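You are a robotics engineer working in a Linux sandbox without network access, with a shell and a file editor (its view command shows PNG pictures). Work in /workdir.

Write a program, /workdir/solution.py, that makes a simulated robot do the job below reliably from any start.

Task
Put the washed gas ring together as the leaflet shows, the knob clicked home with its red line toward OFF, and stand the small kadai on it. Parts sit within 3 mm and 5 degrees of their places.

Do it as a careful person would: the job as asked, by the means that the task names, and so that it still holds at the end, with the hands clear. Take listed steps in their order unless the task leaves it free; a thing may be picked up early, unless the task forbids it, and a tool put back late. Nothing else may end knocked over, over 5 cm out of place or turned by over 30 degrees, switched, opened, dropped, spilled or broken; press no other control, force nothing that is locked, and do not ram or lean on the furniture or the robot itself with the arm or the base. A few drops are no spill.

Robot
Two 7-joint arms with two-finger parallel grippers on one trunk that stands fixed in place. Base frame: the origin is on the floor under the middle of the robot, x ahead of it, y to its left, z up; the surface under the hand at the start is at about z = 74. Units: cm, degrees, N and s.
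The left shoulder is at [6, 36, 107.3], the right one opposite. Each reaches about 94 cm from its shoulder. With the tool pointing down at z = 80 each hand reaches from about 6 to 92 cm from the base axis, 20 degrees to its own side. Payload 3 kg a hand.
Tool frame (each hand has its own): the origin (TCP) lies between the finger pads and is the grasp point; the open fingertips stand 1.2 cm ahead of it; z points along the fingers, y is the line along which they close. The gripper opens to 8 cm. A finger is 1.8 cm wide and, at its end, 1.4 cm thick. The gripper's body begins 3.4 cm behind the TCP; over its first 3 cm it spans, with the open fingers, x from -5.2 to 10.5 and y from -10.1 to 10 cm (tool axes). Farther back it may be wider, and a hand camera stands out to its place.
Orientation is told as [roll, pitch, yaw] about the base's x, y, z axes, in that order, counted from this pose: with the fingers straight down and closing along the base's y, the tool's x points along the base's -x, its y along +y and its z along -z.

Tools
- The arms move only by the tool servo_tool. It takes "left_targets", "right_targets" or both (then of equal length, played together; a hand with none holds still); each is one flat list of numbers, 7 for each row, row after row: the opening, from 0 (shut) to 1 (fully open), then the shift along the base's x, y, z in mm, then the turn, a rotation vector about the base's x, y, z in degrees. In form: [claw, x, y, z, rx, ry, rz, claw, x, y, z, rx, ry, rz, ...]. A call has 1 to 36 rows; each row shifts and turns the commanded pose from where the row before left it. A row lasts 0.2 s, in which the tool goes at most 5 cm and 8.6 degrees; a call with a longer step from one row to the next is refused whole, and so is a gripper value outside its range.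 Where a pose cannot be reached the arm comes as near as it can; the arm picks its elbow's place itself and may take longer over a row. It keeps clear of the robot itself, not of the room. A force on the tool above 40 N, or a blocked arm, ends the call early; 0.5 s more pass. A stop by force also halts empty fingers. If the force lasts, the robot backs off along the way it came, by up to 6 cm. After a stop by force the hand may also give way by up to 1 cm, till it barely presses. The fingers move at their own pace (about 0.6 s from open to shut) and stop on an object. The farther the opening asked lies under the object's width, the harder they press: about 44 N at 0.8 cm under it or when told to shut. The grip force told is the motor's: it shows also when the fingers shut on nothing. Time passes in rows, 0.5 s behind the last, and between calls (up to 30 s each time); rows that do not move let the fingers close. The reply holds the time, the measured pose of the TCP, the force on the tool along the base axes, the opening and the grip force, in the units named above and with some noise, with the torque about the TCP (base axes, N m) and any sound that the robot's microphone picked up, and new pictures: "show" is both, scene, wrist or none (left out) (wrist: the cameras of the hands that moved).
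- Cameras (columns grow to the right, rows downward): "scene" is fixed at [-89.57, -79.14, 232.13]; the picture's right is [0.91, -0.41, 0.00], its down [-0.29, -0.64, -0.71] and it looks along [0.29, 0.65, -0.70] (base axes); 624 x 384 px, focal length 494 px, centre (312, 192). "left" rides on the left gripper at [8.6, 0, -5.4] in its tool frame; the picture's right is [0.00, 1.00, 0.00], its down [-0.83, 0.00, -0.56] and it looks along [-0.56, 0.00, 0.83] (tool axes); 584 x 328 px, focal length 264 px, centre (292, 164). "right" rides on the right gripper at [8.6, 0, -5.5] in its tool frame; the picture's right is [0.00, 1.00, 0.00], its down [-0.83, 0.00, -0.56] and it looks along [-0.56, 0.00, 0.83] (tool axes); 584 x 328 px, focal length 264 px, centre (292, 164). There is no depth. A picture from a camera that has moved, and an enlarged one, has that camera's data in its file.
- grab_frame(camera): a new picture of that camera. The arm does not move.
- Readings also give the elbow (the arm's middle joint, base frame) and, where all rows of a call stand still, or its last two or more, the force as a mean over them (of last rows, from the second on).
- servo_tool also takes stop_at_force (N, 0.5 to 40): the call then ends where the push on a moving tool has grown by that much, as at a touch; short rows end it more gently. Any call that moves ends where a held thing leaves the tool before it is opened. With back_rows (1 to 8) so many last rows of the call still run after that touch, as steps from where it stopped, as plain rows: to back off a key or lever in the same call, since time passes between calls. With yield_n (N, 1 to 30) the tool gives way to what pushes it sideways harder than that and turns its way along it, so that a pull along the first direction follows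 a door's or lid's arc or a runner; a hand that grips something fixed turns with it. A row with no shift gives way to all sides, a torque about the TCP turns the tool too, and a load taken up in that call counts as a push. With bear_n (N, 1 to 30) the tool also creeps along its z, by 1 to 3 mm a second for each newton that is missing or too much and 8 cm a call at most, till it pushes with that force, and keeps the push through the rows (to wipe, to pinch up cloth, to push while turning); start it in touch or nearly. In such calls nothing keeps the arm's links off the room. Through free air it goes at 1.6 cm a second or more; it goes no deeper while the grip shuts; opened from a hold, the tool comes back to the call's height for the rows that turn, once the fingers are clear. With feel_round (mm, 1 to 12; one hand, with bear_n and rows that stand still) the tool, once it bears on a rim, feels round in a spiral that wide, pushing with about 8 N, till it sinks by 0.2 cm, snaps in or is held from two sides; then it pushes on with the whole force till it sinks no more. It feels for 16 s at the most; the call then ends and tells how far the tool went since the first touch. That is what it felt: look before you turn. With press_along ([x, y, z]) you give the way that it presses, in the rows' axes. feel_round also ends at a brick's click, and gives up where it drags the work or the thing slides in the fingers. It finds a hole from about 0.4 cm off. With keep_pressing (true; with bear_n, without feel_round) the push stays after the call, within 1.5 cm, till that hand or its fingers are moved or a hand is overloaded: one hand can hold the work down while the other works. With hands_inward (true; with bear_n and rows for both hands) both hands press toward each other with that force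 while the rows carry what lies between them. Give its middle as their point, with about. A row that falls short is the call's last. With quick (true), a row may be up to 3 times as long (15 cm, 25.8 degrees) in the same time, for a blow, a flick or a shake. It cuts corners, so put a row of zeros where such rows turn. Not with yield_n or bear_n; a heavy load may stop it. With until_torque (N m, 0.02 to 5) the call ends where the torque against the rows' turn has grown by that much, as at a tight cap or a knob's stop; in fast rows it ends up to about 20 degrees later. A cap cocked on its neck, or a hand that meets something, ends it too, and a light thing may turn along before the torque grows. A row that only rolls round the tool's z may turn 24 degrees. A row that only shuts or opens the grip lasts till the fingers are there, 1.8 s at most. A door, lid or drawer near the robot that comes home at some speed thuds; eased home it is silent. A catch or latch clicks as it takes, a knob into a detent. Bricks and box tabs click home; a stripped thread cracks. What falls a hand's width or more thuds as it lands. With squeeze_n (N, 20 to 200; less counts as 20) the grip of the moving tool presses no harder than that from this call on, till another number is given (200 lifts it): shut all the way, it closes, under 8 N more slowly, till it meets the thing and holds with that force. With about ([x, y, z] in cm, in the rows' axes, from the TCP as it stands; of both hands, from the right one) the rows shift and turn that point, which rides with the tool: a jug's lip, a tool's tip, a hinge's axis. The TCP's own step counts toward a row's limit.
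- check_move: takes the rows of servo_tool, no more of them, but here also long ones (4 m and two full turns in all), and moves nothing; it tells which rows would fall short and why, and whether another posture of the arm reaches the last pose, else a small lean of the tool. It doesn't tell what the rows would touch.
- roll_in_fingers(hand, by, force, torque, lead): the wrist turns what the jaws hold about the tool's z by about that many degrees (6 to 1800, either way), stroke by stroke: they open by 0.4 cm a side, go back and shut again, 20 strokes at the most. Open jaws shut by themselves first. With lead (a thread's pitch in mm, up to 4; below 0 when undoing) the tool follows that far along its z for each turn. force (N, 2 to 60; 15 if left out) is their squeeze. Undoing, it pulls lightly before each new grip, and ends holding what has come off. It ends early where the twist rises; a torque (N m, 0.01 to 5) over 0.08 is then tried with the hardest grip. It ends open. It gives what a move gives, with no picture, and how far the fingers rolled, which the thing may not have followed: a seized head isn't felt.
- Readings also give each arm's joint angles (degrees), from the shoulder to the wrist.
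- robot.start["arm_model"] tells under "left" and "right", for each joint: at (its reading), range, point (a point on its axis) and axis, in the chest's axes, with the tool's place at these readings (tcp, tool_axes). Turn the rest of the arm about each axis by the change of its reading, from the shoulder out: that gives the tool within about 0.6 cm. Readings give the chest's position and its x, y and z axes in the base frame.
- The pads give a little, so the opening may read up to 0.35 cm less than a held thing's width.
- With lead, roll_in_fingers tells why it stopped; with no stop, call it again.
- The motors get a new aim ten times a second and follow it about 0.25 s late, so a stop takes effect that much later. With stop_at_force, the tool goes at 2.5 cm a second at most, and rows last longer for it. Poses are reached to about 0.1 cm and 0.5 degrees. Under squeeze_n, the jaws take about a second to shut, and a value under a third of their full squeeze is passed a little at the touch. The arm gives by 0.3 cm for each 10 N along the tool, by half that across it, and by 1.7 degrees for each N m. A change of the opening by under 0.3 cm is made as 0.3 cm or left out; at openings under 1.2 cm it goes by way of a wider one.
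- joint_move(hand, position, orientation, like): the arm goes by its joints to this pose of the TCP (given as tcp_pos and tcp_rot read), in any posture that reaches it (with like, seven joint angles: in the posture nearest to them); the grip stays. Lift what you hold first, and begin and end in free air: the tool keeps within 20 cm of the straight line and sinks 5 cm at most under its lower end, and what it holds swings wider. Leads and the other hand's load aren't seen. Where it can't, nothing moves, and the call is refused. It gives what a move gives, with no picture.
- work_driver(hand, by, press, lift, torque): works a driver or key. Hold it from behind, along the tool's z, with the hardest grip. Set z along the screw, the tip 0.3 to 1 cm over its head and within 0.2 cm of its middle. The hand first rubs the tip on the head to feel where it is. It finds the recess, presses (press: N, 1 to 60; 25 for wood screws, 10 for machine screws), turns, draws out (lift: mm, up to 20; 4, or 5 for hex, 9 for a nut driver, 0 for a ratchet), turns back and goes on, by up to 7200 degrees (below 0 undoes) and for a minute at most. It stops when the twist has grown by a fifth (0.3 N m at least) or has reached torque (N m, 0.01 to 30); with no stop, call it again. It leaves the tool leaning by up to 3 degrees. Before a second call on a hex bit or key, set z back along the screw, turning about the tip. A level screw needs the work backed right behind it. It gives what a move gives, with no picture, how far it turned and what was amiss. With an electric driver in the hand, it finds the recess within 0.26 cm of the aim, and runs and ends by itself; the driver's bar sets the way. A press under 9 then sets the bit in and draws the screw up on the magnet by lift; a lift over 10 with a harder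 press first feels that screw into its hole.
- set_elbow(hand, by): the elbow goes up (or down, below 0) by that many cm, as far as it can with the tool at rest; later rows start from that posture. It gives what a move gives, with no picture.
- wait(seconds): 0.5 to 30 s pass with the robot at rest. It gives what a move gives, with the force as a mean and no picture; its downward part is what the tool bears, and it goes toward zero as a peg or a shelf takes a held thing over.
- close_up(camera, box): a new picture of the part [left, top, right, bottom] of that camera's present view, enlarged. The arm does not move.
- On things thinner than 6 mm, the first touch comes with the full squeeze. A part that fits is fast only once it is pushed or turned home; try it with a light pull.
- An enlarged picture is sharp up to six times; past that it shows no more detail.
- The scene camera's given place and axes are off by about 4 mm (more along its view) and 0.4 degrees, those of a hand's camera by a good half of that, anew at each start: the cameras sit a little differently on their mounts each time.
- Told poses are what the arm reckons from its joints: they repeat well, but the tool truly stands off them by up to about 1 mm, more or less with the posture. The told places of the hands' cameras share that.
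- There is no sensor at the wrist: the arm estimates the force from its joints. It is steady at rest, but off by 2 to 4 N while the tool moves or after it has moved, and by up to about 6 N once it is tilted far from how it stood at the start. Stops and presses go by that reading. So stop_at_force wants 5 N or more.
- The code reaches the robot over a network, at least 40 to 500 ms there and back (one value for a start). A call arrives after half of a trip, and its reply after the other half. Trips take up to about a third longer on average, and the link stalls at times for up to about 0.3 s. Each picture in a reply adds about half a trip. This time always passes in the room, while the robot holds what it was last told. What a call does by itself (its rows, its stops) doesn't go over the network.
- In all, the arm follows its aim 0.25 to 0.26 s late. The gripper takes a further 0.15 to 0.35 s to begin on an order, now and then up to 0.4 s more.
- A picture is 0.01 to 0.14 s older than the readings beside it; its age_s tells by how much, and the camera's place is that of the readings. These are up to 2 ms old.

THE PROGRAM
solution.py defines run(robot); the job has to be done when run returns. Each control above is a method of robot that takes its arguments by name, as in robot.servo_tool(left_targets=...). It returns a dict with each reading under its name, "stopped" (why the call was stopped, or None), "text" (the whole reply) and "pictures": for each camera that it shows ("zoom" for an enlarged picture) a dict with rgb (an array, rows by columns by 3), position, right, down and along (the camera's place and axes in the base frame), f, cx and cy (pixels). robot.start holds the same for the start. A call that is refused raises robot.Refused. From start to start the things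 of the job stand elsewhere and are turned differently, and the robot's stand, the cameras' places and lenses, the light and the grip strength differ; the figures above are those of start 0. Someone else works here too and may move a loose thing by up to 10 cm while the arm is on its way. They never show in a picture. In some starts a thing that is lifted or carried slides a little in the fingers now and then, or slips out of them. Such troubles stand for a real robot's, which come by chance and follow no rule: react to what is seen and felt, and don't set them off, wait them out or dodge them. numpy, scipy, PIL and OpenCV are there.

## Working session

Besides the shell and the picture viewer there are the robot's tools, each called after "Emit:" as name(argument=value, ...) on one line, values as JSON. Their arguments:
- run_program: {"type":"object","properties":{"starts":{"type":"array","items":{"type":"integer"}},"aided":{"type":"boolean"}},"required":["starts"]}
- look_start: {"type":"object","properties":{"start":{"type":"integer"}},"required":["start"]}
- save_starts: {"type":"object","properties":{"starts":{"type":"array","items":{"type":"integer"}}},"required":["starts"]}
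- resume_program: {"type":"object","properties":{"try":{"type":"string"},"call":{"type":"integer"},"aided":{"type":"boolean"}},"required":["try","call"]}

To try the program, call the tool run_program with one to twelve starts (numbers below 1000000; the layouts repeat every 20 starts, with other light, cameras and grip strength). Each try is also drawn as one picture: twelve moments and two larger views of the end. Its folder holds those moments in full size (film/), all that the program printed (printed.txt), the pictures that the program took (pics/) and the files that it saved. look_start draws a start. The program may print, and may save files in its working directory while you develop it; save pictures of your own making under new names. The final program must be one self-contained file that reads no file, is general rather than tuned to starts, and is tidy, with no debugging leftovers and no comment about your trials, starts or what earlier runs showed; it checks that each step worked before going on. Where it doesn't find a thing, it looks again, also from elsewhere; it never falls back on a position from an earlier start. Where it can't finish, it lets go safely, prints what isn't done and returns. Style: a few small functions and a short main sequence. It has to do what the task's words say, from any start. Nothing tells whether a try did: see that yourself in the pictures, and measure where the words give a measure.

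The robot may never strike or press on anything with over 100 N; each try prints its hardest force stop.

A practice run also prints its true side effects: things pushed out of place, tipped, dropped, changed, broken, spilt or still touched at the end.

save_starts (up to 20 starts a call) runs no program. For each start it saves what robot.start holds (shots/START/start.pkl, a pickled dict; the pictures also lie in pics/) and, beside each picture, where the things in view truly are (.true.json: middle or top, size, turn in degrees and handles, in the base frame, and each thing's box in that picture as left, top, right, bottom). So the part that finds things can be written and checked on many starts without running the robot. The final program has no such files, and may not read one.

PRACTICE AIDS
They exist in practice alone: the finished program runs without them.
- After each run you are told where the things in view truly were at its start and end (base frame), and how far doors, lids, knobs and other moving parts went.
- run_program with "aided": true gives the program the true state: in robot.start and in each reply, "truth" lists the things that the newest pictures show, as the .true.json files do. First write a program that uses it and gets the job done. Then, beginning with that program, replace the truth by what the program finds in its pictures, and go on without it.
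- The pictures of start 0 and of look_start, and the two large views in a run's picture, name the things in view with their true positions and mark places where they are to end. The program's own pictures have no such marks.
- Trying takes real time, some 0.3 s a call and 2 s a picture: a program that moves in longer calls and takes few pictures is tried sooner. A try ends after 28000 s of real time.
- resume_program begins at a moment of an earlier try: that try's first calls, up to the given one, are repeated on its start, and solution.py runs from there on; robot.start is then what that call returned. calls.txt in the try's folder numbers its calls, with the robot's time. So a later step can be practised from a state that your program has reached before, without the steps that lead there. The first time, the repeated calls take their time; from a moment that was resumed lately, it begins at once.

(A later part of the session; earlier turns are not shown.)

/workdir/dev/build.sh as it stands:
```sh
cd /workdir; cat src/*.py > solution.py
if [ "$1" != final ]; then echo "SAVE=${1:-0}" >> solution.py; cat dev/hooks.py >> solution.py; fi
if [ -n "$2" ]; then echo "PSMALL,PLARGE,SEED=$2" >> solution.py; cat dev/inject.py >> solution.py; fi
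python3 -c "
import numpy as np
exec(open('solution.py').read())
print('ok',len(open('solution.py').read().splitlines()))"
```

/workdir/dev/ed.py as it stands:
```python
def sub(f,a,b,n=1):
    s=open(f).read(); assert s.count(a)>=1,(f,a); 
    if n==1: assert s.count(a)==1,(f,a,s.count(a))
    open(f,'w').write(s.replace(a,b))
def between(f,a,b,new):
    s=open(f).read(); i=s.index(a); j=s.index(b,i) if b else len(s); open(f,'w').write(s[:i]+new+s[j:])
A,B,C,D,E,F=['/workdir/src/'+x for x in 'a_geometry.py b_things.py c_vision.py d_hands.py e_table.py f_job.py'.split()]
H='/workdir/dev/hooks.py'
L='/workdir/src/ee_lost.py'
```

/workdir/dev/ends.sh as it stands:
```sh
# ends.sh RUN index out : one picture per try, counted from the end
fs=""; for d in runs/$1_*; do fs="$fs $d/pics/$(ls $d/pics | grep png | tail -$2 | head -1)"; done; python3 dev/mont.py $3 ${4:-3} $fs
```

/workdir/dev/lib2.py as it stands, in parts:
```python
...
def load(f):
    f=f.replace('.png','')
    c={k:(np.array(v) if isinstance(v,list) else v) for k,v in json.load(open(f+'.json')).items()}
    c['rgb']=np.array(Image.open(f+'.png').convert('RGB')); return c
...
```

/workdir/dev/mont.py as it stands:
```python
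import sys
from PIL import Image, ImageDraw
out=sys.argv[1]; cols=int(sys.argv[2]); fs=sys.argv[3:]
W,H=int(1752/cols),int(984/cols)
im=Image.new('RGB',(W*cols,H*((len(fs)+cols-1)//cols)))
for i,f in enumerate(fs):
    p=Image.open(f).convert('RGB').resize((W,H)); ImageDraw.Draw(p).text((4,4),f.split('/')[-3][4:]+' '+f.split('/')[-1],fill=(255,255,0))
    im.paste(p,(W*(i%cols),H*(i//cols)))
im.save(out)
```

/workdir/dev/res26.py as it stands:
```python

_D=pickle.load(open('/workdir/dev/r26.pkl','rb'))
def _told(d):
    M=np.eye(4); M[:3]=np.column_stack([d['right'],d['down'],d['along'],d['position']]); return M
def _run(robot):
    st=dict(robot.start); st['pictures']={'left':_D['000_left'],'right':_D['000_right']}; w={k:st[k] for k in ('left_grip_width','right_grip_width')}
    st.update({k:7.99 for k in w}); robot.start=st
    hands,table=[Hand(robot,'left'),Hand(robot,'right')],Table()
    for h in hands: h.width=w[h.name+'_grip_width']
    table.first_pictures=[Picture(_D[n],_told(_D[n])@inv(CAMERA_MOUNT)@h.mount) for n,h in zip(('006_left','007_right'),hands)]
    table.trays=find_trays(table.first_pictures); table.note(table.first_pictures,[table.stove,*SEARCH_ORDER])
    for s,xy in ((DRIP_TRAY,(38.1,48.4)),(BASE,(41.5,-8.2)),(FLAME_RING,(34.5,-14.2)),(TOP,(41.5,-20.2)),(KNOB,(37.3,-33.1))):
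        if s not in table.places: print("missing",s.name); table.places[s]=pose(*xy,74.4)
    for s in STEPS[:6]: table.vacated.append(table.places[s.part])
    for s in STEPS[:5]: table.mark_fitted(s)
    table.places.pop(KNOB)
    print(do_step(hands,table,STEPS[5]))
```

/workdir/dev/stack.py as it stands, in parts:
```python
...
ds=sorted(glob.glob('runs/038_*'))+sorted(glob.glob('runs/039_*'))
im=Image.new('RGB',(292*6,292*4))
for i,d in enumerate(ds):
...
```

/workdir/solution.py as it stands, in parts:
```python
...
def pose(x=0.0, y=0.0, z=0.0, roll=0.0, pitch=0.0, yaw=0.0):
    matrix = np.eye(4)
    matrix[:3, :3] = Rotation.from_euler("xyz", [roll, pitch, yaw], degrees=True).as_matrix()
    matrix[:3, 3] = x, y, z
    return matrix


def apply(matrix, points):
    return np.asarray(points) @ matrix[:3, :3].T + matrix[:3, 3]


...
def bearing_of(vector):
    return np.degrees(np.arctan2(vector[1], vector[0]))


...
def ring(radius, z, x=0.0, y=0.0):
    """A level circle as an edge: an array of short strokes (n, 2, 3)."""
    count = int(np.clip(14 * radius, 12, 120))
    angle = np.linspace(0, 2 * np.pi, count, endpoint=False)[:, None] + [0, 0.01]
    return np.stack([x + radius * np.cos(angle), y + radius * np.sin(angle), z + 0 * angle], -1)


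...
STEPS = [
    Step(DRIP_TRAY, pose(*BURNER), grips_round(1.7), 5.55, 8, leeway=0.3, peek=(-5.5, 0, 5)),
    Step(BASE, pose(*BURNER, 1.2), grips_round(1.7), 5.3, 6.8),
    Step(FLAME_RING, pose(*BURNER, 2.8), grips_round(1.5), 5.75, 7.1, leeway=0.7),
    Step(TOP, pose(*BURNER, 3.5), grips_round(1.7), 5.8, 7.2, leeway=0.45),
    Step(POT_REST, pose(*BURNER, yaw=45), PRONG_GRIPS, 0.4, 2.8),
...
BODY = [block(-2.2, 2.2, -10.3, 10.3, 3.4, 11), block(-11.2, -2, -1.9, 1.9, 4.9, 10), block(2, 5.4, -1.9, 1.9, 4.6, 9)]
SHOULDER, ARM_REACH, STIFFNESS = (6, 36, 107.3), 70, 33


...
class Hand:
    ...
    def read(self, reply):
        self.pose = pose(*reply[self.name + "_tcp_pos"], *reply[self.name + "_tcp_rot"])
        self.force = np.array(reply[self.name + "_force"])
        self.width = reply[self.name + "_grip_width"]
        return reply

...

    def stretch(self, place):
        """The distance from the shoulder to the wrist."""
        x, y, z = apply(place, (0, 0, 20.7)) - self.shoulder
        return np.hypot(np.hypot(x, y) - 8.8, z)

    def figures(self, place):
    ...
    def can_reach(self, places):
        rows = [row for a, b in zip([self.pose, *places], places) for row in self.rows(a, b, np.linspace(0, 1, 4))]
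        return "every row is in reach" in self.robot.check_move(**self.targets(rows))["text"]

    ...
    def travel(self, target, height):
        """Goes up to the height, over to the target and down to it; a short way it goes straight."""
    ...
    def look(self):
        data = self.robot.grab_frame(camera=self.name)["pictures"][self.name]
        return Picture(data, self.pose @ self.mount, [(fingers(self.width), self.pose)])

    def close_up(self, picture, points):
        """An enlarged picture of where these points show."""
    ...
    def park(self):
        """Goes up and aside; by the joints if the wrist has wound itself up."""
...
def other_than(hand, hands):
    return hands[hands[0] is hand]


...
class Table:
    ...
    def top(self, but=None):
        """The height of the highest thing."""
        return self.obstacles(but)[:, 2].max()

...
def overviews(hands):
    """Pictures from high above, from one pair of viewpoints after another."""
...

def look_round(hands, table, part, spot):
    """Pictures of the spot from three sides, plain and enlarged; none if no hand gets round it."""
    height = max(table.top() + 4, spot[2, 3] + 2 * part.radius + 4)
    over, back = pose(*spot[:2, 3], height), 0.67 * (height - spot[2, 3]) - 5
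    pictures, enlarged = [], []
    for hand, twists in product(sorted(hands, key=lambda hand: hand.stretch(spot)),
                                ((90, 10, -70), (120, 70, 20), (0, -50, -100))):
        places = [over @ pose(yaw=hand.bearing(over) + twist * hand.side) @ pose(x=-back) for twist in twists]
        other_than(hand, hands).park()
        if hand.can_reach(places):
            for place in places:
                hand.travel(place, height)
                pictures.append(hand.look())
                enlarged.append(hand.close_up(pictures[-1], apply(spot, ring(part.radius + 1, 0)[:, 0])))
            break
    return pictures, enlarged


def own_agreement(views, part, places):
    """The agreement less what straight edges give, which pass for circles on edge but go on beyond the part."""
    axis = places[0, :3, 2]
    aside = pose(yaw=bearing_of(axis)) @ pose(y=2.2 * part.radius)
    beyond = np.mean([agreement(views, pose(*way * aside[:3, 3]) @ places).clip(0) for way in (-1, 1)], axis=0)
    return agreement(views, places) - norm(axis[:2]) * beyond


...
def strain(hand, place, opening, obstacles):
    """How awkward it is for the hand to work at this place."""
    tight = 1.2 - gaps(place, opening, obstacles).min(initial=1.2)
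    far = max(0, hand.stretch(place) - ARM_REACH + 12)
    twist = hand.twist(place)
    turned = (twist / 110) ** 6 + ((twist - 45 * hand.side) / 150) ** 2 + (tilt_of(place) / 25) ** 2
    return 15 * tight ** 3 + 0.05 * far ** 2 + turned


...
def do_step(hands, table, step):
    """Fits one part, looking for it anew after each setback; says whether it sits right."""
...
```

Emit:
run_program(starts=[8], aided=true)

```text
start 8: the program ran to its end; ended at 83 s after 262 calls; force stops 0; side effects: none; picture: runs/042_start8/film.png
truly, at the start (base frame, cm): single gas ring middle [50.8, 14.0, 78.2], turned -83.0 degrees; round drip tray middle [35.9, 49.4, 75.0], turned -88.0 degrees; grey burner base middle [41.9, -7.2, 75.5], turned -87.0 degrees; brass flame ring middle [34.5, -12.2, 75.0], turned -97.0 degrees; black burner top middle [42.5, -19.2, 75.1], turned -87.0 degrees; four prong pot rest middle [53.1, 41.3, 77.4], turned -88.0 degrees; small aluminium kadai middle [55.8, -15.4, 77.5], turned -87.0 degrees; black gas ring knob middle [32.2, -34.3, 75.2], turned -89.0 degrees; gas ring leaflet middle [78.0, 13.0, 87.3], turned -90.0 degrees; teal drying tray middle [47.8, -15.8, 74.6], turned -87.0 degrees; blue drying tray middle [45.3, 44.6, 74.6], turned -88.0 degrees; yellow napkin middle [66.1, -45.9, 74.6], its own corners [[58.7, -45.8, 74.1], [48.4, -55.4, 74.2], [67.1, -39.7, 74.2], [85.5, -39.3, 74.9]], 54% lying open
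truly, at the end (base frame, cm): single gas ring middle [50.8, 14.0, 78.2], turned -83.0 degrees; round drip tray middle [35.9, 49.4, 75.0], turned -88.0 degrees; grey burner base middle [41.9, -7.2, 75.5], turned -87.0 degrees; brass flame ring middle [34.5, -12.2, 75.0], turned -97.0 degrees; black burner top middle [42.5, -19.2, 75.1], turned -87.0 degrees; four prong pot rest middle [53.1, 41.3, 77.4], turned -88.0 degrees; small aluminium kadai middle [55.8, -15.4, 77.5], turned -87.0 degrees; black gas ring knob middle [32.2, -34.3, 75.2], turned -89.0 degrees; blue drying tray middle [45.3, 44.6, 74.6], turned -88.0 degrees; teal drying tray middle [47.8, -15.8, 74.6], turned -87.0 degrees
(90, 10, -70) right hand would fall short: row 3, 4, 5, 6, 7, 8, 9 (row 3: joint 2, 4 at its end (1 is at the shoulder); short by 4.5 cm and 6.0 degrees; another posture of the arm reaches the last pose)
(120, 70, 20) right hand would fall short: row 3, 4, 5, 6, 7, 8, 9 (row 3: joint 2, 4 at its end (1 is at the shoulder); short by 2.4 cm and 5.0 degrees; another posture of the arm reaches the last pose)
(0, -50, -100) right hand would fall short: row 3, 4, 5, 6 (row 3: joint 2, 4 at its end (1 is at the shoulder); short by 5.8 cm and 6.0 degrees; another posture of the arm reaches the last pose)
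27 -55 90 ####....#
30 -55 90 #########
34 -55 90 #########
38 -55 90 #########
27 -45 90 ##.......
30 -45 90 ###......
34 -45 90 #####..##
38 -45 90 #########
27 -36 90 .........
30 -36 90 ###......
34 -36 90 ####....#
38 -36 90 #########
27 -28 90 ##.......
30 -28 90 ###......
34 -28 90 #####..##
38 -28 90 #########
27 -20 90 ###.....#
30 -20 90 #####..##
34 -20 90 #########
38 -20 90 #########
27 -10 90 #########
30 -10 90 #########
34 -10 90 #########
38 -10 90 #########
27 0 90 #########
30 0 90 #########
34 0 90 #########
38 0 90 #########
```

```bash
cd /workdir && cat runs/042_start8/printed.txt; sh dev/build.sh final
```

```text
(90, 10, -70) right hand would fall short: row 3, 4, 5, 6, 7, 8, 9 (row 3: joint 2, 4 at its end (1 is at the shoulder); short by 4.5 cm and 6.0 degrees; another posture of the arm reaches the last pose)
(120, 70, 20) right hand would fall short: row 3, 4, 5, 6, 7, 8, 9 (row 3: joint 2, 4 at its end (1 is at the shoulder); short by 2.4 cm and 5.0 degrees; another posture of the arm reaches the last pose)
(0, -50, -100) right hand would fall short: row 3, 4, 5, 6 (row 3: joint 2, 4 at its end (1 is at the shoulder); short by 5.8 cm and 6.0 degrees; another posture of the arm reaches the last pose)
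27 -55 90 ####....#
30 -55 90 #########
34 -55 90 #########
38 -55 90 #########
27 -45 90 ##.......
30 -45 90 ###......
34 -45 90 #####..##
38 -45 90 #########
27 -36 90 .........
30 -36 90 ###......
34 -36 90 ####....#
38 -36 90 #########
27 -28 90 ##.......
30 -28 90 ###......
34 -28 90 #####..##
38 -28 90 #########
27 -20 90 ###.....#
30 -20 90 #####..##
34 -20 90 #########
38 -20 90 #########
27 -10 90 #########
30 -10 90 #########
34 -10 90 #########
38 -10 90 #########
27 0 90 #########
30 0 90 #########
34 0 90 #########
38 0 90 #########
ok 1177
```

```bash
cd /workdir && sh dev/build.sh final && cat > dev/reach.py <<'EOF'

def run(robot):
    hands=[Hand(robot,'left'),Hand(robot,'right')]
    next(overviews(hands))
    hand=hands[1]; hands[0].park()
    for lean,tw in ((0,0),(0,-80),(15,0),(15,-80),(30,0)):
        for z in (76,84,90,96,104):
            s=''
            for r in range(20,36,2):
                p=pose(0,0,z,pitch=lean)@pose(yaw=45+tw); p[:2,3]=6+r,-36; p[0,3]-=20.7*np.sin(np.radians(lean))
                s+='#' if hand.can_reach([p]) else '.'
            print(lean,tw,z,s)
EOF
cat dev/reach.py >> solution.py
```

```text
ok 1177
```

Emit:
run_program(starts=[8], aided=true)

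```text
start 8: the program ran to its end; ended at 68 s after 207 calls; force stops 0; side effects: none; picture: runs/043_start8/film.png
truly, at the start (base frame, cm): single gas ring middle [50.8, 14.0, 78.2], turned -83.0 degrees; round drip tray middle [35.9, 49.4, 75.0], turned -88.0 degrees; grey burner base middle [41.9, -7.2, 75.5], turned -87.0 degrees; brass flame ring middle [34.5, -12.2, 75.0], turned -97.0 degrees; black burner top middle [42.5, -19.2, 75.1], turned -87.0 degrees; four prong pot rest middle [53.1, 41.3, 77.4], turned -88.0 degrees; small aluminium kadai middle [55.8, -15.4, 77.5], turned -87.0 degrees; black gas ring knob middle [32.2, -34.3, 75.2], turned -89.0 degrees; gas ring leaflet middle [78.0, 13.0, 87.3], turned -90.0 degrees; teal drying tray middle [47.8, -15.8, 74.6], turned -87.0 degrees; blue drying tray middle [45.3, 44.6, 74.6], turned -88.0 degrees; yellow napkin middle [66.1, -45.9, 74.6], its own corners [[58.7, -45.8, 74.1], [48.4, -55.4, 74.2], [67.1, -39.7, 74.2], [85.5, -39.3, 74.9]], 54% lying open
truly, at the end (base frame, cm): single gas ring middle [50.8, 14.0, 78.2], turned -83.0 degrees; round drip tray middle [35.9, 49.4, 75.0], turned -88.0 degrees; grey burner base middle [41.9, -7.2, 75.5], turned -87.0 degrees; brass flame ring middle [34.5, -12.2, 75.0], turned -97.0 degrees; black burner top middle [42.5, -19.2, 75.1], turned -87.0 degrees; four prong pot rest middle [53.1, 41.3, 77.4], turned -88.0 degrees; small aluminium kadai middle [55.8, -15.4, 77.5], turned -87.0 degrees; black gas ring knob middle [32.2, -34.3, 75.2], turned -89.0 degrees; blue drying tray middle [45.3, 44.6, 74.6], turned -88.0 degrees; teal drying tray middle [47.8, -15.8, 74.6], turned -87.0 degrees
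0 0 76 .#######
0 0 84 ...#####
0 0 90 ...#####
0 0 96 ..######
0 0 104 ########
0 -80 76 .#######
0 -80 84 ...#####
0 -80 90 ...#####
0 -80 96 ..######
0 -80 104 ########
15 0 76 ..######
15 0 84 ...#####
15 0 90 ...#####
15 0 96 ..######
15 0 104 ########
15 -80 76 ..######
15 -80 84 ...#####
15 -80 90 ...#####
15 -80 96 ..######
15 -80 104 ########
30 0 76 ..######
30 0 84 ..######
30 0 90 ..######
30 0 96 ...#####
30 0 104 ########
```

```bash
cd /workdir && python3 - <<'EOF'
exec(open('/workdir/dev/ed.py').read())
sub(D,'''SHOULDER, ARM_REACH, STIFFNESS = (6, 36, 107.3), 70, 33
''','''SHOULDER, WRIST, STIFFNESS = (6, 36, 107.3), 20.7, 33
ARM_FOLD, ARM_REACH = 26, 70        # how near to the shoulder and how far from it the wrist gets
''')
sub(D,'''    def stretch(self, place):
        """The distance from the shoulder to the wrist."""
        x, y, z = apply(place, (0, 0, 20.7)) - self.shoulder
        return np.hypot(np.hypot(x, y) - 8.8, z)
''','''    def wrist(self, place):
        """Where the wrist is then, from the shoulder."""
        return apply(place, (0, 0, WRIST)) - self.shoulder

    def stretch(self, place):
        x, y, z = self.wrist(place)
        return np.hypot(np.hypot(x, y) - 8.8, z)
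''')
sub(F,'''    far = max(0, hand.stretch(place) - ARM_REACH + 12)
''','''    near, far = max(0, ARM_FOLD - norm(hand.wrist(place)[:2])), max(0, hand.stretch(place) - ARM_REACH + 12)
''')
sub(F,'''    return 15 * tight ** 3 + 0.05 * far ** 2 + turned''','''    return 15 * tight ** 3 + 10 * near + 0.05 * far ** 2 + turned''')
between(L,'def look_round(','def own_agreement','''def ways_round(hand, spot, up):
    """Sets of three poses from which the hand sees the spot; near its shoulder they lean outward."""
    back, out = 0.67 * up - 5, hand.wrist(spot)[:2]
    lean = np.degrees(max(0, ARM_FOLD + 1 + back - norm(out)) / (up + WRIST))
    over = spot @ pose(pitch=lean, yaw=bearing_of(out)) @ pose(z=up)
    return [[over @ pose(yaw=turn * hand.side) @ pose(x=-back) for turn in turns]
            for turns in ((45, -35, -115), (75, 25, -25), (-45, -95, -145))]


def look_round(hands, table, part, spot):
    """Pictures of the spot from three sides, plain and enlarged; none if no hand gets round it."""
    height = max(table.top() + 4, spot[2, 3] + 2 * part.radius + 4)
    pictures, enlarged = [], []
    for hand in sorted(hands, key=lambda hand: hand.stretch(spot)):
        other_than(hand, hands).park()
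        for place in next(filter(hand.can_reach, ways_round(hand, spot, height - spot[2, 3])), ()):
            hand.travel(place, height)
            pictures.append(hand.look())
            enlarged.append(hand.close_up(pictures[-1], apply(spot, ring(part.radius + 1, 0)[:, 0])))
        if pictures:
            break
    return pictures, enlarged


''')
EOF
sh dev/build.sh final && cat > dev/reach.py <<'EOF'

def run(robot):
    hands=[Hand(robot,'left'),Hand(robot,'right')]
    for hand,ys in ((hands[1],range(-60,11,10)),(hands[0],range(0,81,10))):
        next(overviews(hands)); other_than(hand,hands).park()
        for y in ys:
            out=[]
            for up,xs in ((15,(27,30,34,45,70,78,84)),(21.5,(33,38,45,70,76,82))):
                s=''
                for x in xs:
                    s+=next((str(i) for i,p in enumerate(ways_round(hand,pose(x,y,75.3 if up==15 else 79),up)) if hand.can_reach(p)),'.')
                out.append(s)
            print(hand.name[0],y,*out)
EOF
cat dev/reach.py >> solution.py
```

```text
ok 1187
```

Emit:
run_program(starts=[8], aided=true)

```text
start 8: the program ran to its end; ended at 100 s after 291 calls; force stops 0; side effects: none; picture: runs/044_start8/film.png
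truly, at the start (base frame, cm): single gas ring middle [50.8, 14.0, 78.2], turned -83.0 degrees; round drip tray middle [35.9, 49.4, 75.0], turned -88.0 degrees; grey burner base middle [41.9, -7.2, 75.5], turned -87.0 degrees; brass flame ring middle [34.5, -12.2, 75.0], turned -97.0 degrees; black burner top middle [42.5, -19.2, 75.1], turned -87.0 degrees; four prong pot rest middle [53.1, 41.3, 77.4], turned -88.0 degrees; small aluminium kadai middle [55.8, -15.4, 77.5], turned -87.0 degrees; black gas ring knob middle [32.2, -34.3, 75.2], turned -89.0 degrees; gas ring leaflet middle [78.0, 13.0, 87.3], turned -90.0 degrees; teal drying tray middle [47.8, -15.8, 74.6], turned -87.0 degrees; blue drying tray middle [45.3, 44.6, 74.6], turned -88.0 degrees; yellow napkin middle [66.1, -45.9, 74.6], its own corners [[58.7, -45.8, 74.1], [48.4, -55.4, 74.2], [67.1, -39.7, 74.2], [85.5, -39.3, 74.9]], 54% lying open
truly, at the end (base frame, cm): single gas ring middle [50.8, 14.0, 78.2], turned -83.0 degrees; round drip tray middle [35.9, 49.4, 75.0], turned -88.0 degrees; grey burner base middle [41.9, -7.2, 75.5], turned -87.0 degrees; brass flame ring middle [34.5, -12.2, 75.0], turned -97.0 degrees; black burner top middle [42.5, -19.2, 75.1], turned -87.0 degrees; four prong pot rest middle [53.1, 41.3, 77.4], turned -88.0 degrees; small aluminium kadai middle [55.8, -15.4, 77.5], turned -87.0 degrees; black gas ring knob middle [32.2, -34.3, 75.2], turned -89.0 degrees; blue drying tray middle [45.3, 44.6, 74.6], turned -88.0 degrees
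r -60 0000001 000001
r -50 0000001 000001
r -40 0000000 000001
r -30 0000000 000001
r -20 0000001 000001
r -10 000000. 000001
r 0 000001. 00001.
r 10 00001.. 0001..
l 0 000001. 00001.
l 10 0000001 000001
l 20 0000001 000001
l 30 0000000 000001
l 40 0000000 000001
l 50 0000001 000001
l 60 0000001 000001
l 70 000001. 00001.
l 80 00000.. 0001..
```

```bash
cd /workdir && ls runs/040_start5608/pics | grep png | head -6 && python3 - <<'EOF'
import json,pickle,glob,numpy as np
from PIL import Image
d='runs/040_start5608/pics/'; D={}
fs=sorted(glob.glob(d+'*.png'))
names={'000_left':d+'000_left.png','000_right':d+'000_right.png','006_left':fs[3],'007_right':fs[4]}
for k,f in names.items():
    j=json.load(open(f[:-3]+'json')); j['rgb']=np.array(Image.open(f).convert('RGB')); D[k]=j; print(k,f)
pickle.dump(D,open('dev/r5608.pkl','wb'))
s=open('dev/res26.py').read().replace('r26.pkl','r5608.pkl')
open('dev/res5608.py','w').write(s.replace("print(do_step(hands,table,STEPS[5]))","print(do_step(hands,table,STEPS[5]),do_step(hands,table,STEPS[6]))"))
EOF
sh dev/build.sh 0; cat dev/res5608.py >> solution.py
```

```text
000_left.png
000_right.png
000_scene.png
006_left.png
008_right.png
015_left.png
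000_left runs/040_start5608/pics/000_left.png
000_right runs/040_start5608/pics/000_right.png
006_left runs/040_start5608/pics/006_left.png
007_right runs/040_start5608/pics/008_right.png
ok 1292
```

Emit:
resume_program(try="040_start5608", call=202)

```text
start 5608: the program ran to its end; ended at 585 s after 98 calls; force stops 0; side effects: none; picture: runs/045_start5608/film.png
truly, at the start (base frame, cm): single gas ring middle [50.8, 14.0, 78.2], turned -83.0 degrees; round drip tray middle [36.0, 49.4, 75.0], turned -88.0 degrees; grey burner base middle [41.9, -7.3, 75.5], turned -87.0 degrees; black burner top middle [42.5, -19.2, 75.1], turned -87.0 degrees; four prong pot rest middle [53.1, 41.3, 77.4], turned -88.0 degrees; small aluminium kadai middle [55.8, -15.4, 77.5], turned -87.0 degrees; black gas ring knob middle [32.2, -34.3, 75.2], turned -89.0 degrees; yellow napkin middle [66.1, -46.0, 74.6], its own corners [[58.6, -45.8, 74.1], [48.4, -55.4, 74.2], [67.1, -39.8, 74.2], [85.5, -39.3, 74.9]], 54% lying open; teal drying tray middle [47.8, -15.8, 74.6], turned -87.0 degrees; gas ring leaflet middle [78.0, 13.0, 87.3], turned -90.0 degrees; blue drying tray middle [45.4, 44.6, 74.6], turned -88.0 degrees
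truly, at the end (base frame, cm): single gas ring middle [50.8, 14.0, 78.2], turned -83.0 degrees; round drip tray middle [53.6, 14.3, 80.6], turned -78.0 degrees; grey burner base middle [53.5, 14.3, 82.3], turned -81.0 degrees; brass flame ring middle [53.5, 14.4, 83.5], turned -92.0 degrees; black burner top middle [53.5, 14.4, 84.2], turned -80.0 degrees; four prong pot rest middle [53.5, 14.4, 83.0], turned -83.0 degrees; small aluminium kadai middle [53.5, 14.4, 89.1], turned -83.0 degrees; black gas ring knob middle [41.9, 5.4, 81.5], turned -83.0 degrees; blue drying tray middle [45.4, 44.6, 74.6], turned -88.0 degrees; gas ring leaflet middle [78.0, 13.0, 87.3], turned -90.0 degrees
see r o015 stove score 0.46 vis 0.21 [41.66 8.71 79.98 | -0.0 0.0 7.0] 
 568.0 #90    see r o016 kadai score 0.76 vis 0.25 [53.60 14.38 89.21 | -0.4 -0.0 7.1] 
 578.3 #94    open 2.8 w 2.77 F [-0.1  0.4  0.1]
 583.0 #98    see r o017 kadai score 0.58 vis 0.80 [53.54 14.42 86.02 | 0.0 0.0 6.8] 
 583.0 #98 SEATED kadai [-0.05 0.04 0.04 | 0.0 0.0 -0.2] 
True True
 583.0 #98 END cpu 23
```

```bash
cd /workdir && grep -E "spots|EXAMINE|grip|check|SETBACK|SEATED|!" runs/045_start5608/printed.txt | cut -c1-190
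```

```text
 419.1 #9 spots knob [[30.1, -38.9, 74.2], [60.8, 15.2, 82.3], [49.1, 15.7, 82.3], [60.2, 17.3, 82.3]] 
 450.0 #20 EXAMINE knob ['o001'] score 0.58 (array([ 29.8, -38.9,  74.2]), 'tilt 2') 
 464.2 #23    check left   (row 2: the arm would meet the other arm; short by 4.0 cm and 4.0 degrees; another posture of the arm reaches
 464.2 #24    check left   (row 2: the arm would meet the other arm; short by 4.7 cm and 1.0 degrees; another posture of the arm reaches
 464.2 #25    check left   (row 2: the arm would meet the other arm; short by 4.0 cm and 6.0 degrees; another posture of the arm reaches
 464.2 #26    check left   (row 2: the arm would meet the other arm; short by 3.6 cm and 7.0 degrees; another posture of the arm reaches
 464.2 #27    check left   (row 2: the arm would meet the other arm; short by 4.6 cm and 1.0 degrees; another posture of the arm reaches
 464.2 #28    check right  (row 3: joint 2, 4 at its end (1 is at the shoulder); short by 5.9 cm and 14.0 degrees; another posture of th
 464.2 #29    check right  (row 3: joint 2, 4 at its end (1 is at the shoulder); short by 5.9 cm and 5.0 degrees; another posture of the
 464.2 #30    check right  (row 3: joint 2, 4 at its end (1 is at the shoulder); short by 5.9 cm and 3.0 degrees; another posture of the
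 464.2 #31 grip knob right [30.14 -39.09 76.29 | 1.6 15.3 -14.9] seat [41.90 5.39 80.30 | -0.0 -0.0 97.0] lean 15 z 2.31 clear 2.0
 519.7 #63    ! servo_tool  snap
 527.6 #69 SEATED knob [-0.05 0.00 -0.02 | -0.0 -0.0 0.5] 
 527.6 #70 grip kadai right [49.19 -11.38 77.90 | -19.0 -0.0 59.0] seat [53.55 14.36 85.99 | -0.0 0.0 7.0] lean 19 z 3.50 clear 2.0
 583.0 #98 SEATED kadai [-0.05 0.04 0.04 | 0.0 0.0 -0.2] 
```

```bash
cd /workdir && sh dev/build.sh final && awk 'length>120 {print FILENAME": "FNR": "length}' solution.py; md5sum solution.py; cp solution.py final_v46.py
```

```text
ok 1187
b4fcb1be4f6d8f58613f629ef3c71bba  solution.py
```

Emit:
run_program(starts=[716,717,718,719,720,721,722,723,724,725,726,728])

```text
start 716: the program ran to its end; ended at 319 s after 233 calls; force stops 0; side effects: none; picture: runs/046_start716/film.png
truly, at the start (base frame, cm): single gas ring middle [48.2, 23.2, 78.2], turned -82.0 degrees; round drip tray middle [36.8, 62.7, 75.0], turned -91.0 degrees; grey burner base middle [41.1, 1.0, 75.5], turned -88.0 degrees; brass flame ring middle [33.8, 1.4, 75.0], turned 94.0 degrees; black burner top middle [41.6, -10.9, 75.1], turned -88.0 degrees; four prong pot rest middle [53.5, 53.7, 77.4], turned -91.0 degrees; small aluminium kadai middle [55.0, -7.2, 77.5], turned -88.0 degrees; gas ring leaflet middle [78.3, 21.0, 87.3], turned -88.0 degrees; teal drying tray middle [47.0, -7.5, 74.6], turned -88.0 degrees; yellow napkin middle [66.1, -35.9, 74.6], its own corners [[58.7, -35.8, 74.1], [48.4, -45.4, 74.2], [67.1, -29.7, 74.2], [85.5, -29.3, 74.9]], 54% lying open
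truly, at the end (base frame, cm): single gas ring middle [48.2, 23.2, 78.2], turned -82.0 degrees; round drip tray middle [50.9, 23.5, 80.6], turned -83.0 degrees; four prong pot rest middle [50.9, 23.5, 83.0], turned -82.0 degrees; small aluminium kadai middle [50.9, 23.5, 89.1], turned -81.0 degrees; black gas ring knob middle [39.5, 14.4, 81.5], turned -83.0 degrees; blue drying tray middle [45.9, 57.4, 74.6], turned -91.0 degrees

start 717: the program ran to its end; ended at 327 s after 237 calls; force stops 0; side effects: none; picture: runs/046_start717/film.png
truly, at the start (base frame, cm): single gas ring middle [47.0, 12.0, 78.2], turned -84.0 degrees; round drip tray middle [36.7, 46.8, 75.0], turned -86.0 degrees; grey burner base middle [41.2, -8.5, 75.5], turned -89.0 degrees; brass flame ring middle [33.5, -6.7, 75.0], turned 80.0 degrees; black burner top middle [34.2, -15.4, 75.1], turned 4.0 degrees; four prong pot rest middle [54.0, 39.1, 77.4], turned -86.0 degrees; small aluminium kadai middle [54.8, -17.0, 77.5], turned -89.0 degrees; black gas ring knob middle [44.1, -33.0, 75.2], turned -38.0 degrees; gas ring leaflet middle [78.3, 14.7, 87.3], turned -86.0 degrees; blue drying tray middle [46.2, 42.2, 74.6], turned -86.0 degrees; teal drying tray middle [46.8, -17.1, 74.6], turned -89.0 degrees
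truly, at the end (base frame, cm): single gas ring middle [47.0, 12.0, 78.2], turned -84.0 degrees; round drip tray middle [49.8, 12.3, 80.6], turned -77.0 degrees; grey burner base middle [49.9, 12.3, 82.3], turned -82.0 degrees; brass flame ring middle [50.0, 12.2, 83.5], turned 90.0 degrees; black burner top middle [49.9, 12.3, 84.2], turned 8.0 degrees; four prong pot rest middle [49.9, 12.2, 83.0], turned -84.0 degrees; small aluminium kadai middle [49.9, 12.3, 89.1], turned -84.0 degrees; black gas ring knob middle [38.1, 3.5, 81.5], turned -86.0 degrees; blue drying tray middle [46.2, 42.2, 74.6], turned -86.0 degrees

start 718: the program ran to its end; ended at 341 s after 227 calls; force stops 0; side effects: none; picture: runs/046_start718/film.png
truly, at the start (base frame, cm): single gas ring middle [48.9, 27.1, 78.2], turned -90.0 degrees; round drip tray middle [37.5, 66.0, 75.0], turned -91.0 degrees; grey burner base middle [35.0, 8.9, 75.5], turned -31.0 degrees; brass flame ring middle [34.5, 0.8, 75.0], turned -90.0 degrees; black burner top middle [41.5, -5.2, 75.1], turned -90.0 degrees; four prong pot rest middle [54.1, 56.8, 77.4], turned -91.0 degrees; small aluminium kadai middle [55.0, -2.0, 77.5], turned -90.0 degrees; black gas ring knob middle [45.0, -19.4, 75.2], turned 137.0 degrees; teal drying tray middle [47.0, -2.0, 74.6], turned -90.0 degrees; blue drying tray middle [46.6, 60.6, 74.6], turned -91.0 degrees; gas ring leaflet middle [77.2, 28.0, 87.3], turned -88.0 degrees; yellow napkin middle [66.1, -30.9, 74.6], its own corners [[58.7, -30.8, 74.1], [48.4, -40.4, 74.2], [67.1, -24.7, 74.2], [85.5, -24.3, 74.9]], 54% lying open
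truly, at the end (base frame, cm): single gas ring middle [48.9, 27.1, 78.2], turned -90.0 degrees; round drip tray middle [51.7, 27.1, 80.6], turned -92.0 degrees; four prong pot rest middle [51.8, 27.1, 83.0], turned -89.0 degrees; small aluminium kadai middle [51.6, 27.1, 89.1], turned -90.0 degrees; black gas ring knob middle [39.1, 19.5, 81.5], turned -89.0 degrees; blue drying tray middle [46.6, 60.6, 74.6], turned -91.0 degrees

start 719: the program ran to its end; ended at 316 s after 236 calls; force stops 0; side effects: none; picture: runs/046_start719/film.png
truly, at the start (base frame, cm): single gas ring middle [53.5, 23.4, 78.2], turned -86.0 degrees; round drip tray middle [42.2, 59.0, 75.0], turned -93.0 degrees; grey burner base middle [40.9, 3.1, 75.5], turned 80.0 degrees; brass flame ring middle [39.5, -4.2, 75.0], turned -90.0 degrees; black burner top middle [46.5, -10.2, 75.1], turned -90.0 degrees; four prong pot rest middle [58.5, 49.3, 77.4], turned -93.0 degrees; small aluminium kadai middle [59.6, -2.8, 77.5], turned -90.0 degrees; black gas ring knob middle [34.4, -24.1, 75.2], turned -32.0 degrees; teal drying tray middle [52.0, -7.0, 74.6], turned -90.0 degrees; yellow napkin middle [71.1, -35.9, 74.6], its own corners [[63.7, -35.8, 74.1], [53.4, -45.4, 74.2], [72.1, -29.7, 74.2], [90.5, -29.3, 74.9]], 54% lying open; blue drying tray middle [51.1, 53.3, 74.6], turned -93.0 degrees; gas ring leaflet middle [82.9, 26.0, 87.3], turned -86.0 degrees
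truly, at the end (base frame, cm): single gas ring middle [53.5, 23.4, 78.2], turned -86.0 degrees; round drip tray middle [56.3, 23.6, 80.6], turned -90.0 degrees; grey burner base middle [56.3, 23.6, 82.3], turned 84.0 degrees; brass flame ring middle [56.3, 23.6, 83.5], turned -86.0 degrees; black burner top middle [56.3, 23.6, 84.2], turned -93.0 degrees; four prong pot rest middle [56.3, 23.7, 83.0], turned -86.0 degrees; small aluminium kadai middle [56.2, 23.6, 89.1], turned -86.0 degrees; black gas ring knob middle [44.3, 15.2, 81.5], turned -85.0 degrees; blue drying tray middle [51.1, 53.3, 74.6], turned -93.0 degrees

start 720: the program ran to its end; ended at 332 s after 224 calls; force stops 0; side effects: none; picture: runs/046_start720/film.png
truly, at the start (base frame, cm): single gas ring middle [50.4, 29.3, 78.2], turned -90.0 degrees; round drip tray middle [37.3, 65.9, 75.0], turned -90.0 degrees; grey burner base middle [41.3, 7.5, 75.5], turned -90.0 degrees; brass flame ring middle [34.3, 1.5, 75.0], turned -90.0 degrees; black burner top middle [41.4, -4.5, 75.1], turned -90.0 degrees; four prong pot rest middle [54.1, 57.2, 77.4], turned -90.0 degrees; small aluminium kadai middle [54.9, -1.3, 77.5], turned -90.0 degrees; teal drying tray middle [46.9, -1.3, 74.6], turned -90.0 degrees; yellow napkin middle [66.1, -31.0, 74.6], its own corners [[58.6, -30.8, 74.1], [48.4, -40.4, 74.2], [67.1, -24.8, 74.2], [85.5, -24.3, 74.9]], 54% lying open; gas ring leaflet middle [77.7, 32.4, 87.3], turned -94.0 degrees; blue drying tray middle [46.5, 60.8, 74.6], turned -90.0 degrees
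truly, at the end (base frame, cm): single gas ring middle [50.4, 29.3, 78.2], turned -90.0 degrees; round drip tray middle [53.2, 29.3, 80.6], turned -91.0 degrees; four prong pot rest middle [53.2, 29.3, 83.0], turned -90.0 degrees; small aluminium kadai middle [53.2, 29.3, 89.1], turned -90.0 degrees; black gas ring knob middle [40.6, 21.8, 81.5], turned -90.0 degrees; blue drying tray middle [46.5, 60.8, 74.6], turned -90.0 degrees

start 721: the program ran to its end; ended at 279 s after 226 calls; force stops 0; side effects: none; picture: runs/046_start721/film.png
truly, at the start (base frame, cm): single gas ring middle [52.9, 17.3, 78.2], turned 92.0 degrees; round drip tray middle [35.8, 53.9, 75.0], turned -91.0 degrees; grey burner base middle [40.6, -2.6, 75.5], turned 111.0 degrees; brass flame ring middle [34.9, -10.8, 75.0], turned -88.0 degrees; black burner top middle [42.1, -16.5, 75.1], turned -88.0 degrees; four prong pot rest middle [52.5, 44.9, 77.4], turned -91.0 degrees; small aluminium kadai middle [55.9, -9.5, 77.5], turned -90.0 degrees; black gas ring knob middle [37.2, -25.1, 75.6], turned -12.0 degrees; gas ring leaflet middle [78.0, 18.0, 87.3], turned -90.0 degrees; blue drying tray middle [44.9, 48.6, 74.6], turned -91.0 degrees; yellow napkin middle [66.1, -40.9, 74.6], its own corners [[58.7, -40.8, 74.1], [48.4, -50.4, 74.2], [67.1, -34.7, 74.2], [85.5, -34.3, 74.9]], 54% lying open; teal drying tray middle [47.5, -13.1, 74.6], turned -88.0 degrees
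truly, at the end (base frame, cm): single gas ring middle [52.9, 17.3, 78.2], turned 92.0 degrees; round drip tray middle [50.0, 17.2, 80.6], turned -86.0 degrees; grey burner base middle [50.0, 17.2, 82.3], turned 114.0 degrees; brass flame ring middle [50.0, 17.2, 83.5], turned -88.0 degrees; black burner top middle [50.0, 17.2, 84.2], turned -86.0 degrees; four prong pot rest middle [50.0, 17.2, 83.0], turned -88.0 degrees; small aluminium kadai middle [50.0, 17.2, 89.1], turned -87.0 degrees; blue drying tray middle [44.9, 48.6, 74.6], turned -91.0 degrees

start 722: the program ran to its end; ended at 341 s after 235 calls; force stops 0; side effects: none; picture: runs/046_start722/film.png
truly, at the start (base frame, cm): single gas ring middle [66.6, 18.1, 78.2], turned -80.0 degrees; round drip tray middle [54.3, 56.8, 75.0], turned -90.0 degrees; grey burner base middle [56.5, -3.2, 75.5], turned -90.0 degrees; brass flame ring middle [48.6, -10.6, 75.0], turned 6.0 degrees; black burner top middle [56.5, -15.2, 75.1], turned -90.0 degrees; four prong pot rest middle [71.1, 47.9, 77.4], turned -90.0 degrees; small aluminium kadai middle [70.0, -12.0, 77.5], turned -90.0 degrees; black gas ring knob middle [62.4, -28.8, 75.2], turned -171.0 degrees; teal drying tray middle [62.0, -12.0, 74.6], turned -90.0 degrees; blue drying tray middle [63.5, 51.6, 74.6], turned -90.0 degrees; yellow napkin middle [81.1, -40.9, 74.6], its own corners [[73.7, -40.8, 74.1], [63.4, -50.4, 74.2], [82.1, -34.7, 74.2], [100.5, -34.3, 74.9]], 54% lying open
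truly, at the end (base frame, cm): single gas ring middle [66.6, 18.1, 78.2], turned -80.0 degrees; round drip tray middle [69.4, 18.5, 80.6], turned -81.0 degrees; four prong pot rest middle [69.5, 18.6, 83.0], turned -80.0 degrees; small aluminium kadai middle [69.4, 18.6, 89.1], turned -79.0 degrees; black gas ring knob middle [58.3, 8.9, 81.5], turned -79.0 degrees

start 723: the program ran to its end; ended at 413 s after 262 calls; force stops 0; side effects: none; picture: runs/046_start723/film.png
truly, at the start (base frame, cm): single gas ring middle [53.4, 12.5, 78.2], turned -100.0 degrees; grey burner base middle [44.9, -7.7, 75.5], turned -17.0 degrees; brass flame ring middle [38.8, -16.3, 75.0], turned 180.0 degrees; black burner top middle [46.1, -21.6, 75.1], turned -94.0 degrees; four prong pot rest middle [60.2, 51.1, 77.4], turned -95.0 degrees; small aluminium kadai middle [59.8, -19.5, 77.5], turned -94.0 degrees; black gas ring knob middle [46.8, -28.3, 75.6], turned -90.0 degrees; gas ring leaflet middle [82.7, 12.9, 87.3], turned -90.0 degrees; teal drying tray middle [51.8, -18.9, 74.6], turned -94.0 degrees; blue drying tray middle [51.3, 46.2, 74.6], turned -88.0 degrees; yellow napkin middle [71.1, -46.0, 74.6], its own corners [[63.6, -45.8, 74.1], [53.4, -55.4, 74.2], [72.1, -39.8, 74.2], [90.5, -39.3, 74.9]], 54% lying open
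truly, at the end (base frame, cm): single gas ring middle [53.4, 12.5, 78.2], turned -100.0 degrees; round drip tray middle [56.2, 12.0, 80.6], turned -98.0 degrees; grey burner base middle [56.2, 12.1, 82.3], turned 2.0 degrees; brass flame ring middle [56.2, 12.2, 83.5], turned 168.0 degrees; black burner top middle [56.2, 12.2, 84.2], turned -104.0 degrees; four prong pot rest middle [56.2, 12.0, 83.0], turned -100.0 degrees; small aluminium kadai middle [56.2, 12.0, 89.1], turned -102.0 degrees; black gas ring knob middle [42.4, 6.8, 81.5], turned -101.0 degrees; blue drying tray middle [51.3, 46.2, 74.6], turned -88.0 degrees
the part has slipped out of the fingers

start 724: the program ran to its end; ended at 372 s after 238 calls; force stops 0; side effects: none; picture: runs/046_start724/film.png
truly, at the start (base frame, cm): single gas ring middle [46.1, 12.5, 78.2], turned -82.0 degrees; grey burner base middle [42.1, -12.9, 75.5], turned 88.0 degrees; brass flame ring middle [34.4, -8.6, 75.0], turned -83.0 degrees; black burner top middle [41.5, -20.2, 75.1], turned -90.0 degrees; four prong pot rest middle [55.1, 39.3, 77.4], turned -92.0 degrees; small aluminium kadai middle [55.0, -17.0, 77.5], turned -90.0 degrees; black gas ring knob middle [33.1, -34.5, 75.2], turned 98.0 degrees; gas ring leaflet middle [78.3, 11.8, 87.3], turned -89.0 degrees; yellow napkin middle [66.1, -45.9, 74.6], its own corners [[58.7, -45.8, 74.1], [48.4, -55.4, 74.2], [67.1, -39.7, 74.2], [85.5, -39.3, 74.9]], 54% lying open; teal drying tray middle [47.0, -17.0, 74.6], turned -90.0 degrees; blue drying tray middle [47.6, 43.2, 74.6], turned -92.0 degrees
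truly, at the end (base frame, cm): single gas ring middle [46.1, 12.5, 78.2], turned -82.0 degrees; round drip tray middle [48.9, 12.9, 80.6], turned -86.0 degrees; grey burner base middle [48.9, 12.9, 82.3], turned 92.0 degrees; brass flame ring middle [48.8, 12.9, 83.5], turned -75.0 degrees; black burner top middle [48.8, 12.9, 84.2], turned -83.0 degrees; four prong pot rest middle [48.8, 12.9, 83.0], turned -82.0 degrees; small aluminium kadai middle [48.9, 12.9, 89.1], turned -83.0 degrees; black gas ring knob middle [37.4, 3.8, 81.5], turned -82.0 degrees; blue drying tray middle [47.6, 43.2, 74.6], turned -92.0 degrees

start 725: the program ran to its end; ended at 377 s after 272 calls; force stops 0; side effects: none; picture: runs/046_start725/film.png
truly, at the start (base frame, cm): single gas ring middle [42.9, 28.3, 78.2], turned -88.0 degrees; round drip tray middle [38.8, 68.0, 75.0], turned -91.0 degrees; grey burner base middle [41.9, 4.0, 75.5], turned 89.0 degrees; brass flame ring middle [33.8, 7.3, 75.0], turned 9.0 degrees; black burner top middle [40.8, -4.5, 75.1], turned -91.0 degrees; four prong pot rest middle [55.6, 59.0, 77.4], turned -91.0 degrees; small aluminium kadai middle [54.4, -1.6, 77.5], turned -91.0 degrees; black gas ring knob middle [39.8, -13.0, 75.6], turned -154.0 degrees; teal drying tray middle [46.4, -1.4, 74.6], turned -91.0 degrees; gas ring leaflet middle [78.0, 28.0, 87.3], turned -90.0 degrees
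truly, at the end (base frame, cm): single gas ring middle [42.9, 28.3, 78.2], turned -88.0 degrees; round drip tray middle [45.7, 28.4, 80.6], turned -87.0 degrees; four prong pot rest middle [45.7, 28.5, 83.0], turned -88.0 degrees; small aluminium kadai middle [45.7, 28.4, 89.1], turned -87.0 degrees; black gas ring knob middle [33.3, 20.4, 81.5], turned -88.0 degrees; blue drying tray middle [48.0, 62.7, 74.6], turned -91.0 degrees
the part has slipped out of the fingers

start 726: the program ran to its end; ended at 329 s after 245 calls; force stops 0; side effects: none; picture: runs/046_start726/film.png
truly, at the start (base frame, cm): single gas ring middle [44.9, 12.6, 78.2], turned -96.0 degrees; round drip tray middle [38.1, 48.4, 75.0], turned -93.0 degrees; grey burner base middle [41.5, -8.2, 75.5], turned -90.0 degrees; brass flame ring middle [34.5, -14.2, 75.0], turned -90.0 degrees; black burner top middle [41.5, -20.2, 75.1], turned -90.0 degrees; four prong pot rest middle [54.4, 38.8, 77.4], turned -93.0 degrees; small aluminium kadai middle [55.0, -17.0, 77.5], turned -90.0 degrees; black gas ring knob middle [37.3, -33.1, 75.2], turned -66.0 degrees; gas ring leaflet middle [78.0, 14.5, 87.3], turned -91.0 degrees; teal drying tray middle [47.0, -17.0, 74.6], turned -90.0 degrees; yellow napkin middle [66.1, -45.9, 74.6], its own corners [[58.7, -45.8, 74.1], [48.4, -55.4, 74.2], [67.1, -39.7, 74.2], [85.5, -39.3, 74.9]], 54% lying open; blue drying tray middle [47.0, 42.8, 74.6], turned -93.0 degrees
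truly, at the end (base frame, cm): single gas ring middle [44.9, 12.6, 78.2], turned -96.0 degrees; round drip tray middle [47.6, 12.4, 80.6], turned -101.0 degrees; grey burner base middle [47.7, 12.3, 82.3], turned -95.0 degrees; brass flame ring middle [47.7, 12.3, 83.5], turned -97.0 degrees; black burner top middle [47.7, 12.4, 84.2], turned -98.0 degrees; four prong pot rest middle [47.6, 12.4, 83.0], turned -97.0 degrees; small aluminium kadai middle [47.6, 12.4, 89.1], turned -97.0 degrees; black gas ring knob middle [34.3, 6.3, 81.5], turned -96.0 degrees; blue drying tray middle [47.0, 42.8, 74.6], turned -93.0 degrees

start 728: the program ran to its end; ended at 308 s after 233 calls; force stops 0; side effects: none; picture: runs/046_start728/film.png
truly, at the start (base frame, cm): single gas ring middle [50.8, 14.0, 78.2], turned -83.0 degrees; grey burner base middle [41.9, -7.2, 75.5], turned -87.0 degrees; brass flame ring middle [34.5, -12.2, 75.0], turned -97.0 degrees; black burner top middle [42.5, -19.2, 75.1], turned -87.0 degrees; four prong pot rest middle [53.1, 41.3, 77.4], turned -88.0 degrees; small aluminium kadai middle [55.8, -15.4, 77.5], turned -87.0 degrees; black gas ring knob middle [32.2, -34.3, 75.2], turned -89.0 degrees; gas ring leaflet middle [78.0, 13.0, 87.3], turned -90.0 degrees; teal drying tray middle [47.8, -15.8, 74.6], turned -87.0 degrees; yellow napkin middle [66.1, -45.9, 74.6], its own corners [[58.7, -45.8, 74.1], [48.4, -55.4, 74.2], [67.1, -39.7, 74.2], [85.5, -39.3, 74.9]], 54% lying open; blue drying tray middle [45.3, 44.6, 74.6], turned -88.0 degrees
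truly, at the end (base frame, cm): single gas ring middle [50.8, 14.0, 78.2], turned -83.0 degrees; round drip tray middle [53.6, 14.3, 80.6], turned -81.0 degrees; grey burner base middle [53.6, 14.4, 82.3], turned -80.0 degrees; brass flame ring middle [53.6, 14.3, 83.5], turned -90.0 degrees; black burner top middle [53.7, 14.3, 84.2], turned -79.0 degrees; four prong pot rest middle [53.5, 14.4, 83.0], turned -83.0 degrees; small aluminium kadai middle [53.6, 14.3, 89.1], turned -84.0 degrees; black gas ring knob middle [41.9, 5.4, 81.5], turned -84.0 degrees; blue drying tray middle [45.3, 44.6, 74.6], turned -88.0 degrees
```

```bash
cd /workdir && sh dev/ends.sh 046 15 dev/m1.png 4 && sed -i "s#^ds=.*#ds=sorted(glob.glob('runs/'+sys.argv[1]+'_*'))#; s#(292\*6,292\*4)#(292*6,292*2)#" dev/stack.py && python3 dev/stack.py 046 && python3 -c "
from PIL import Image
a,b=Image.open('dev/m1.png'),Image.open('dev/m2.png'); im=Image.new('RGB',(1752,a.height+b.height)); im.paste(a,(0,0)); im.paste(b,(0,a.height)); im.save('dev/m3.png')"
```

```text
(no output)
```

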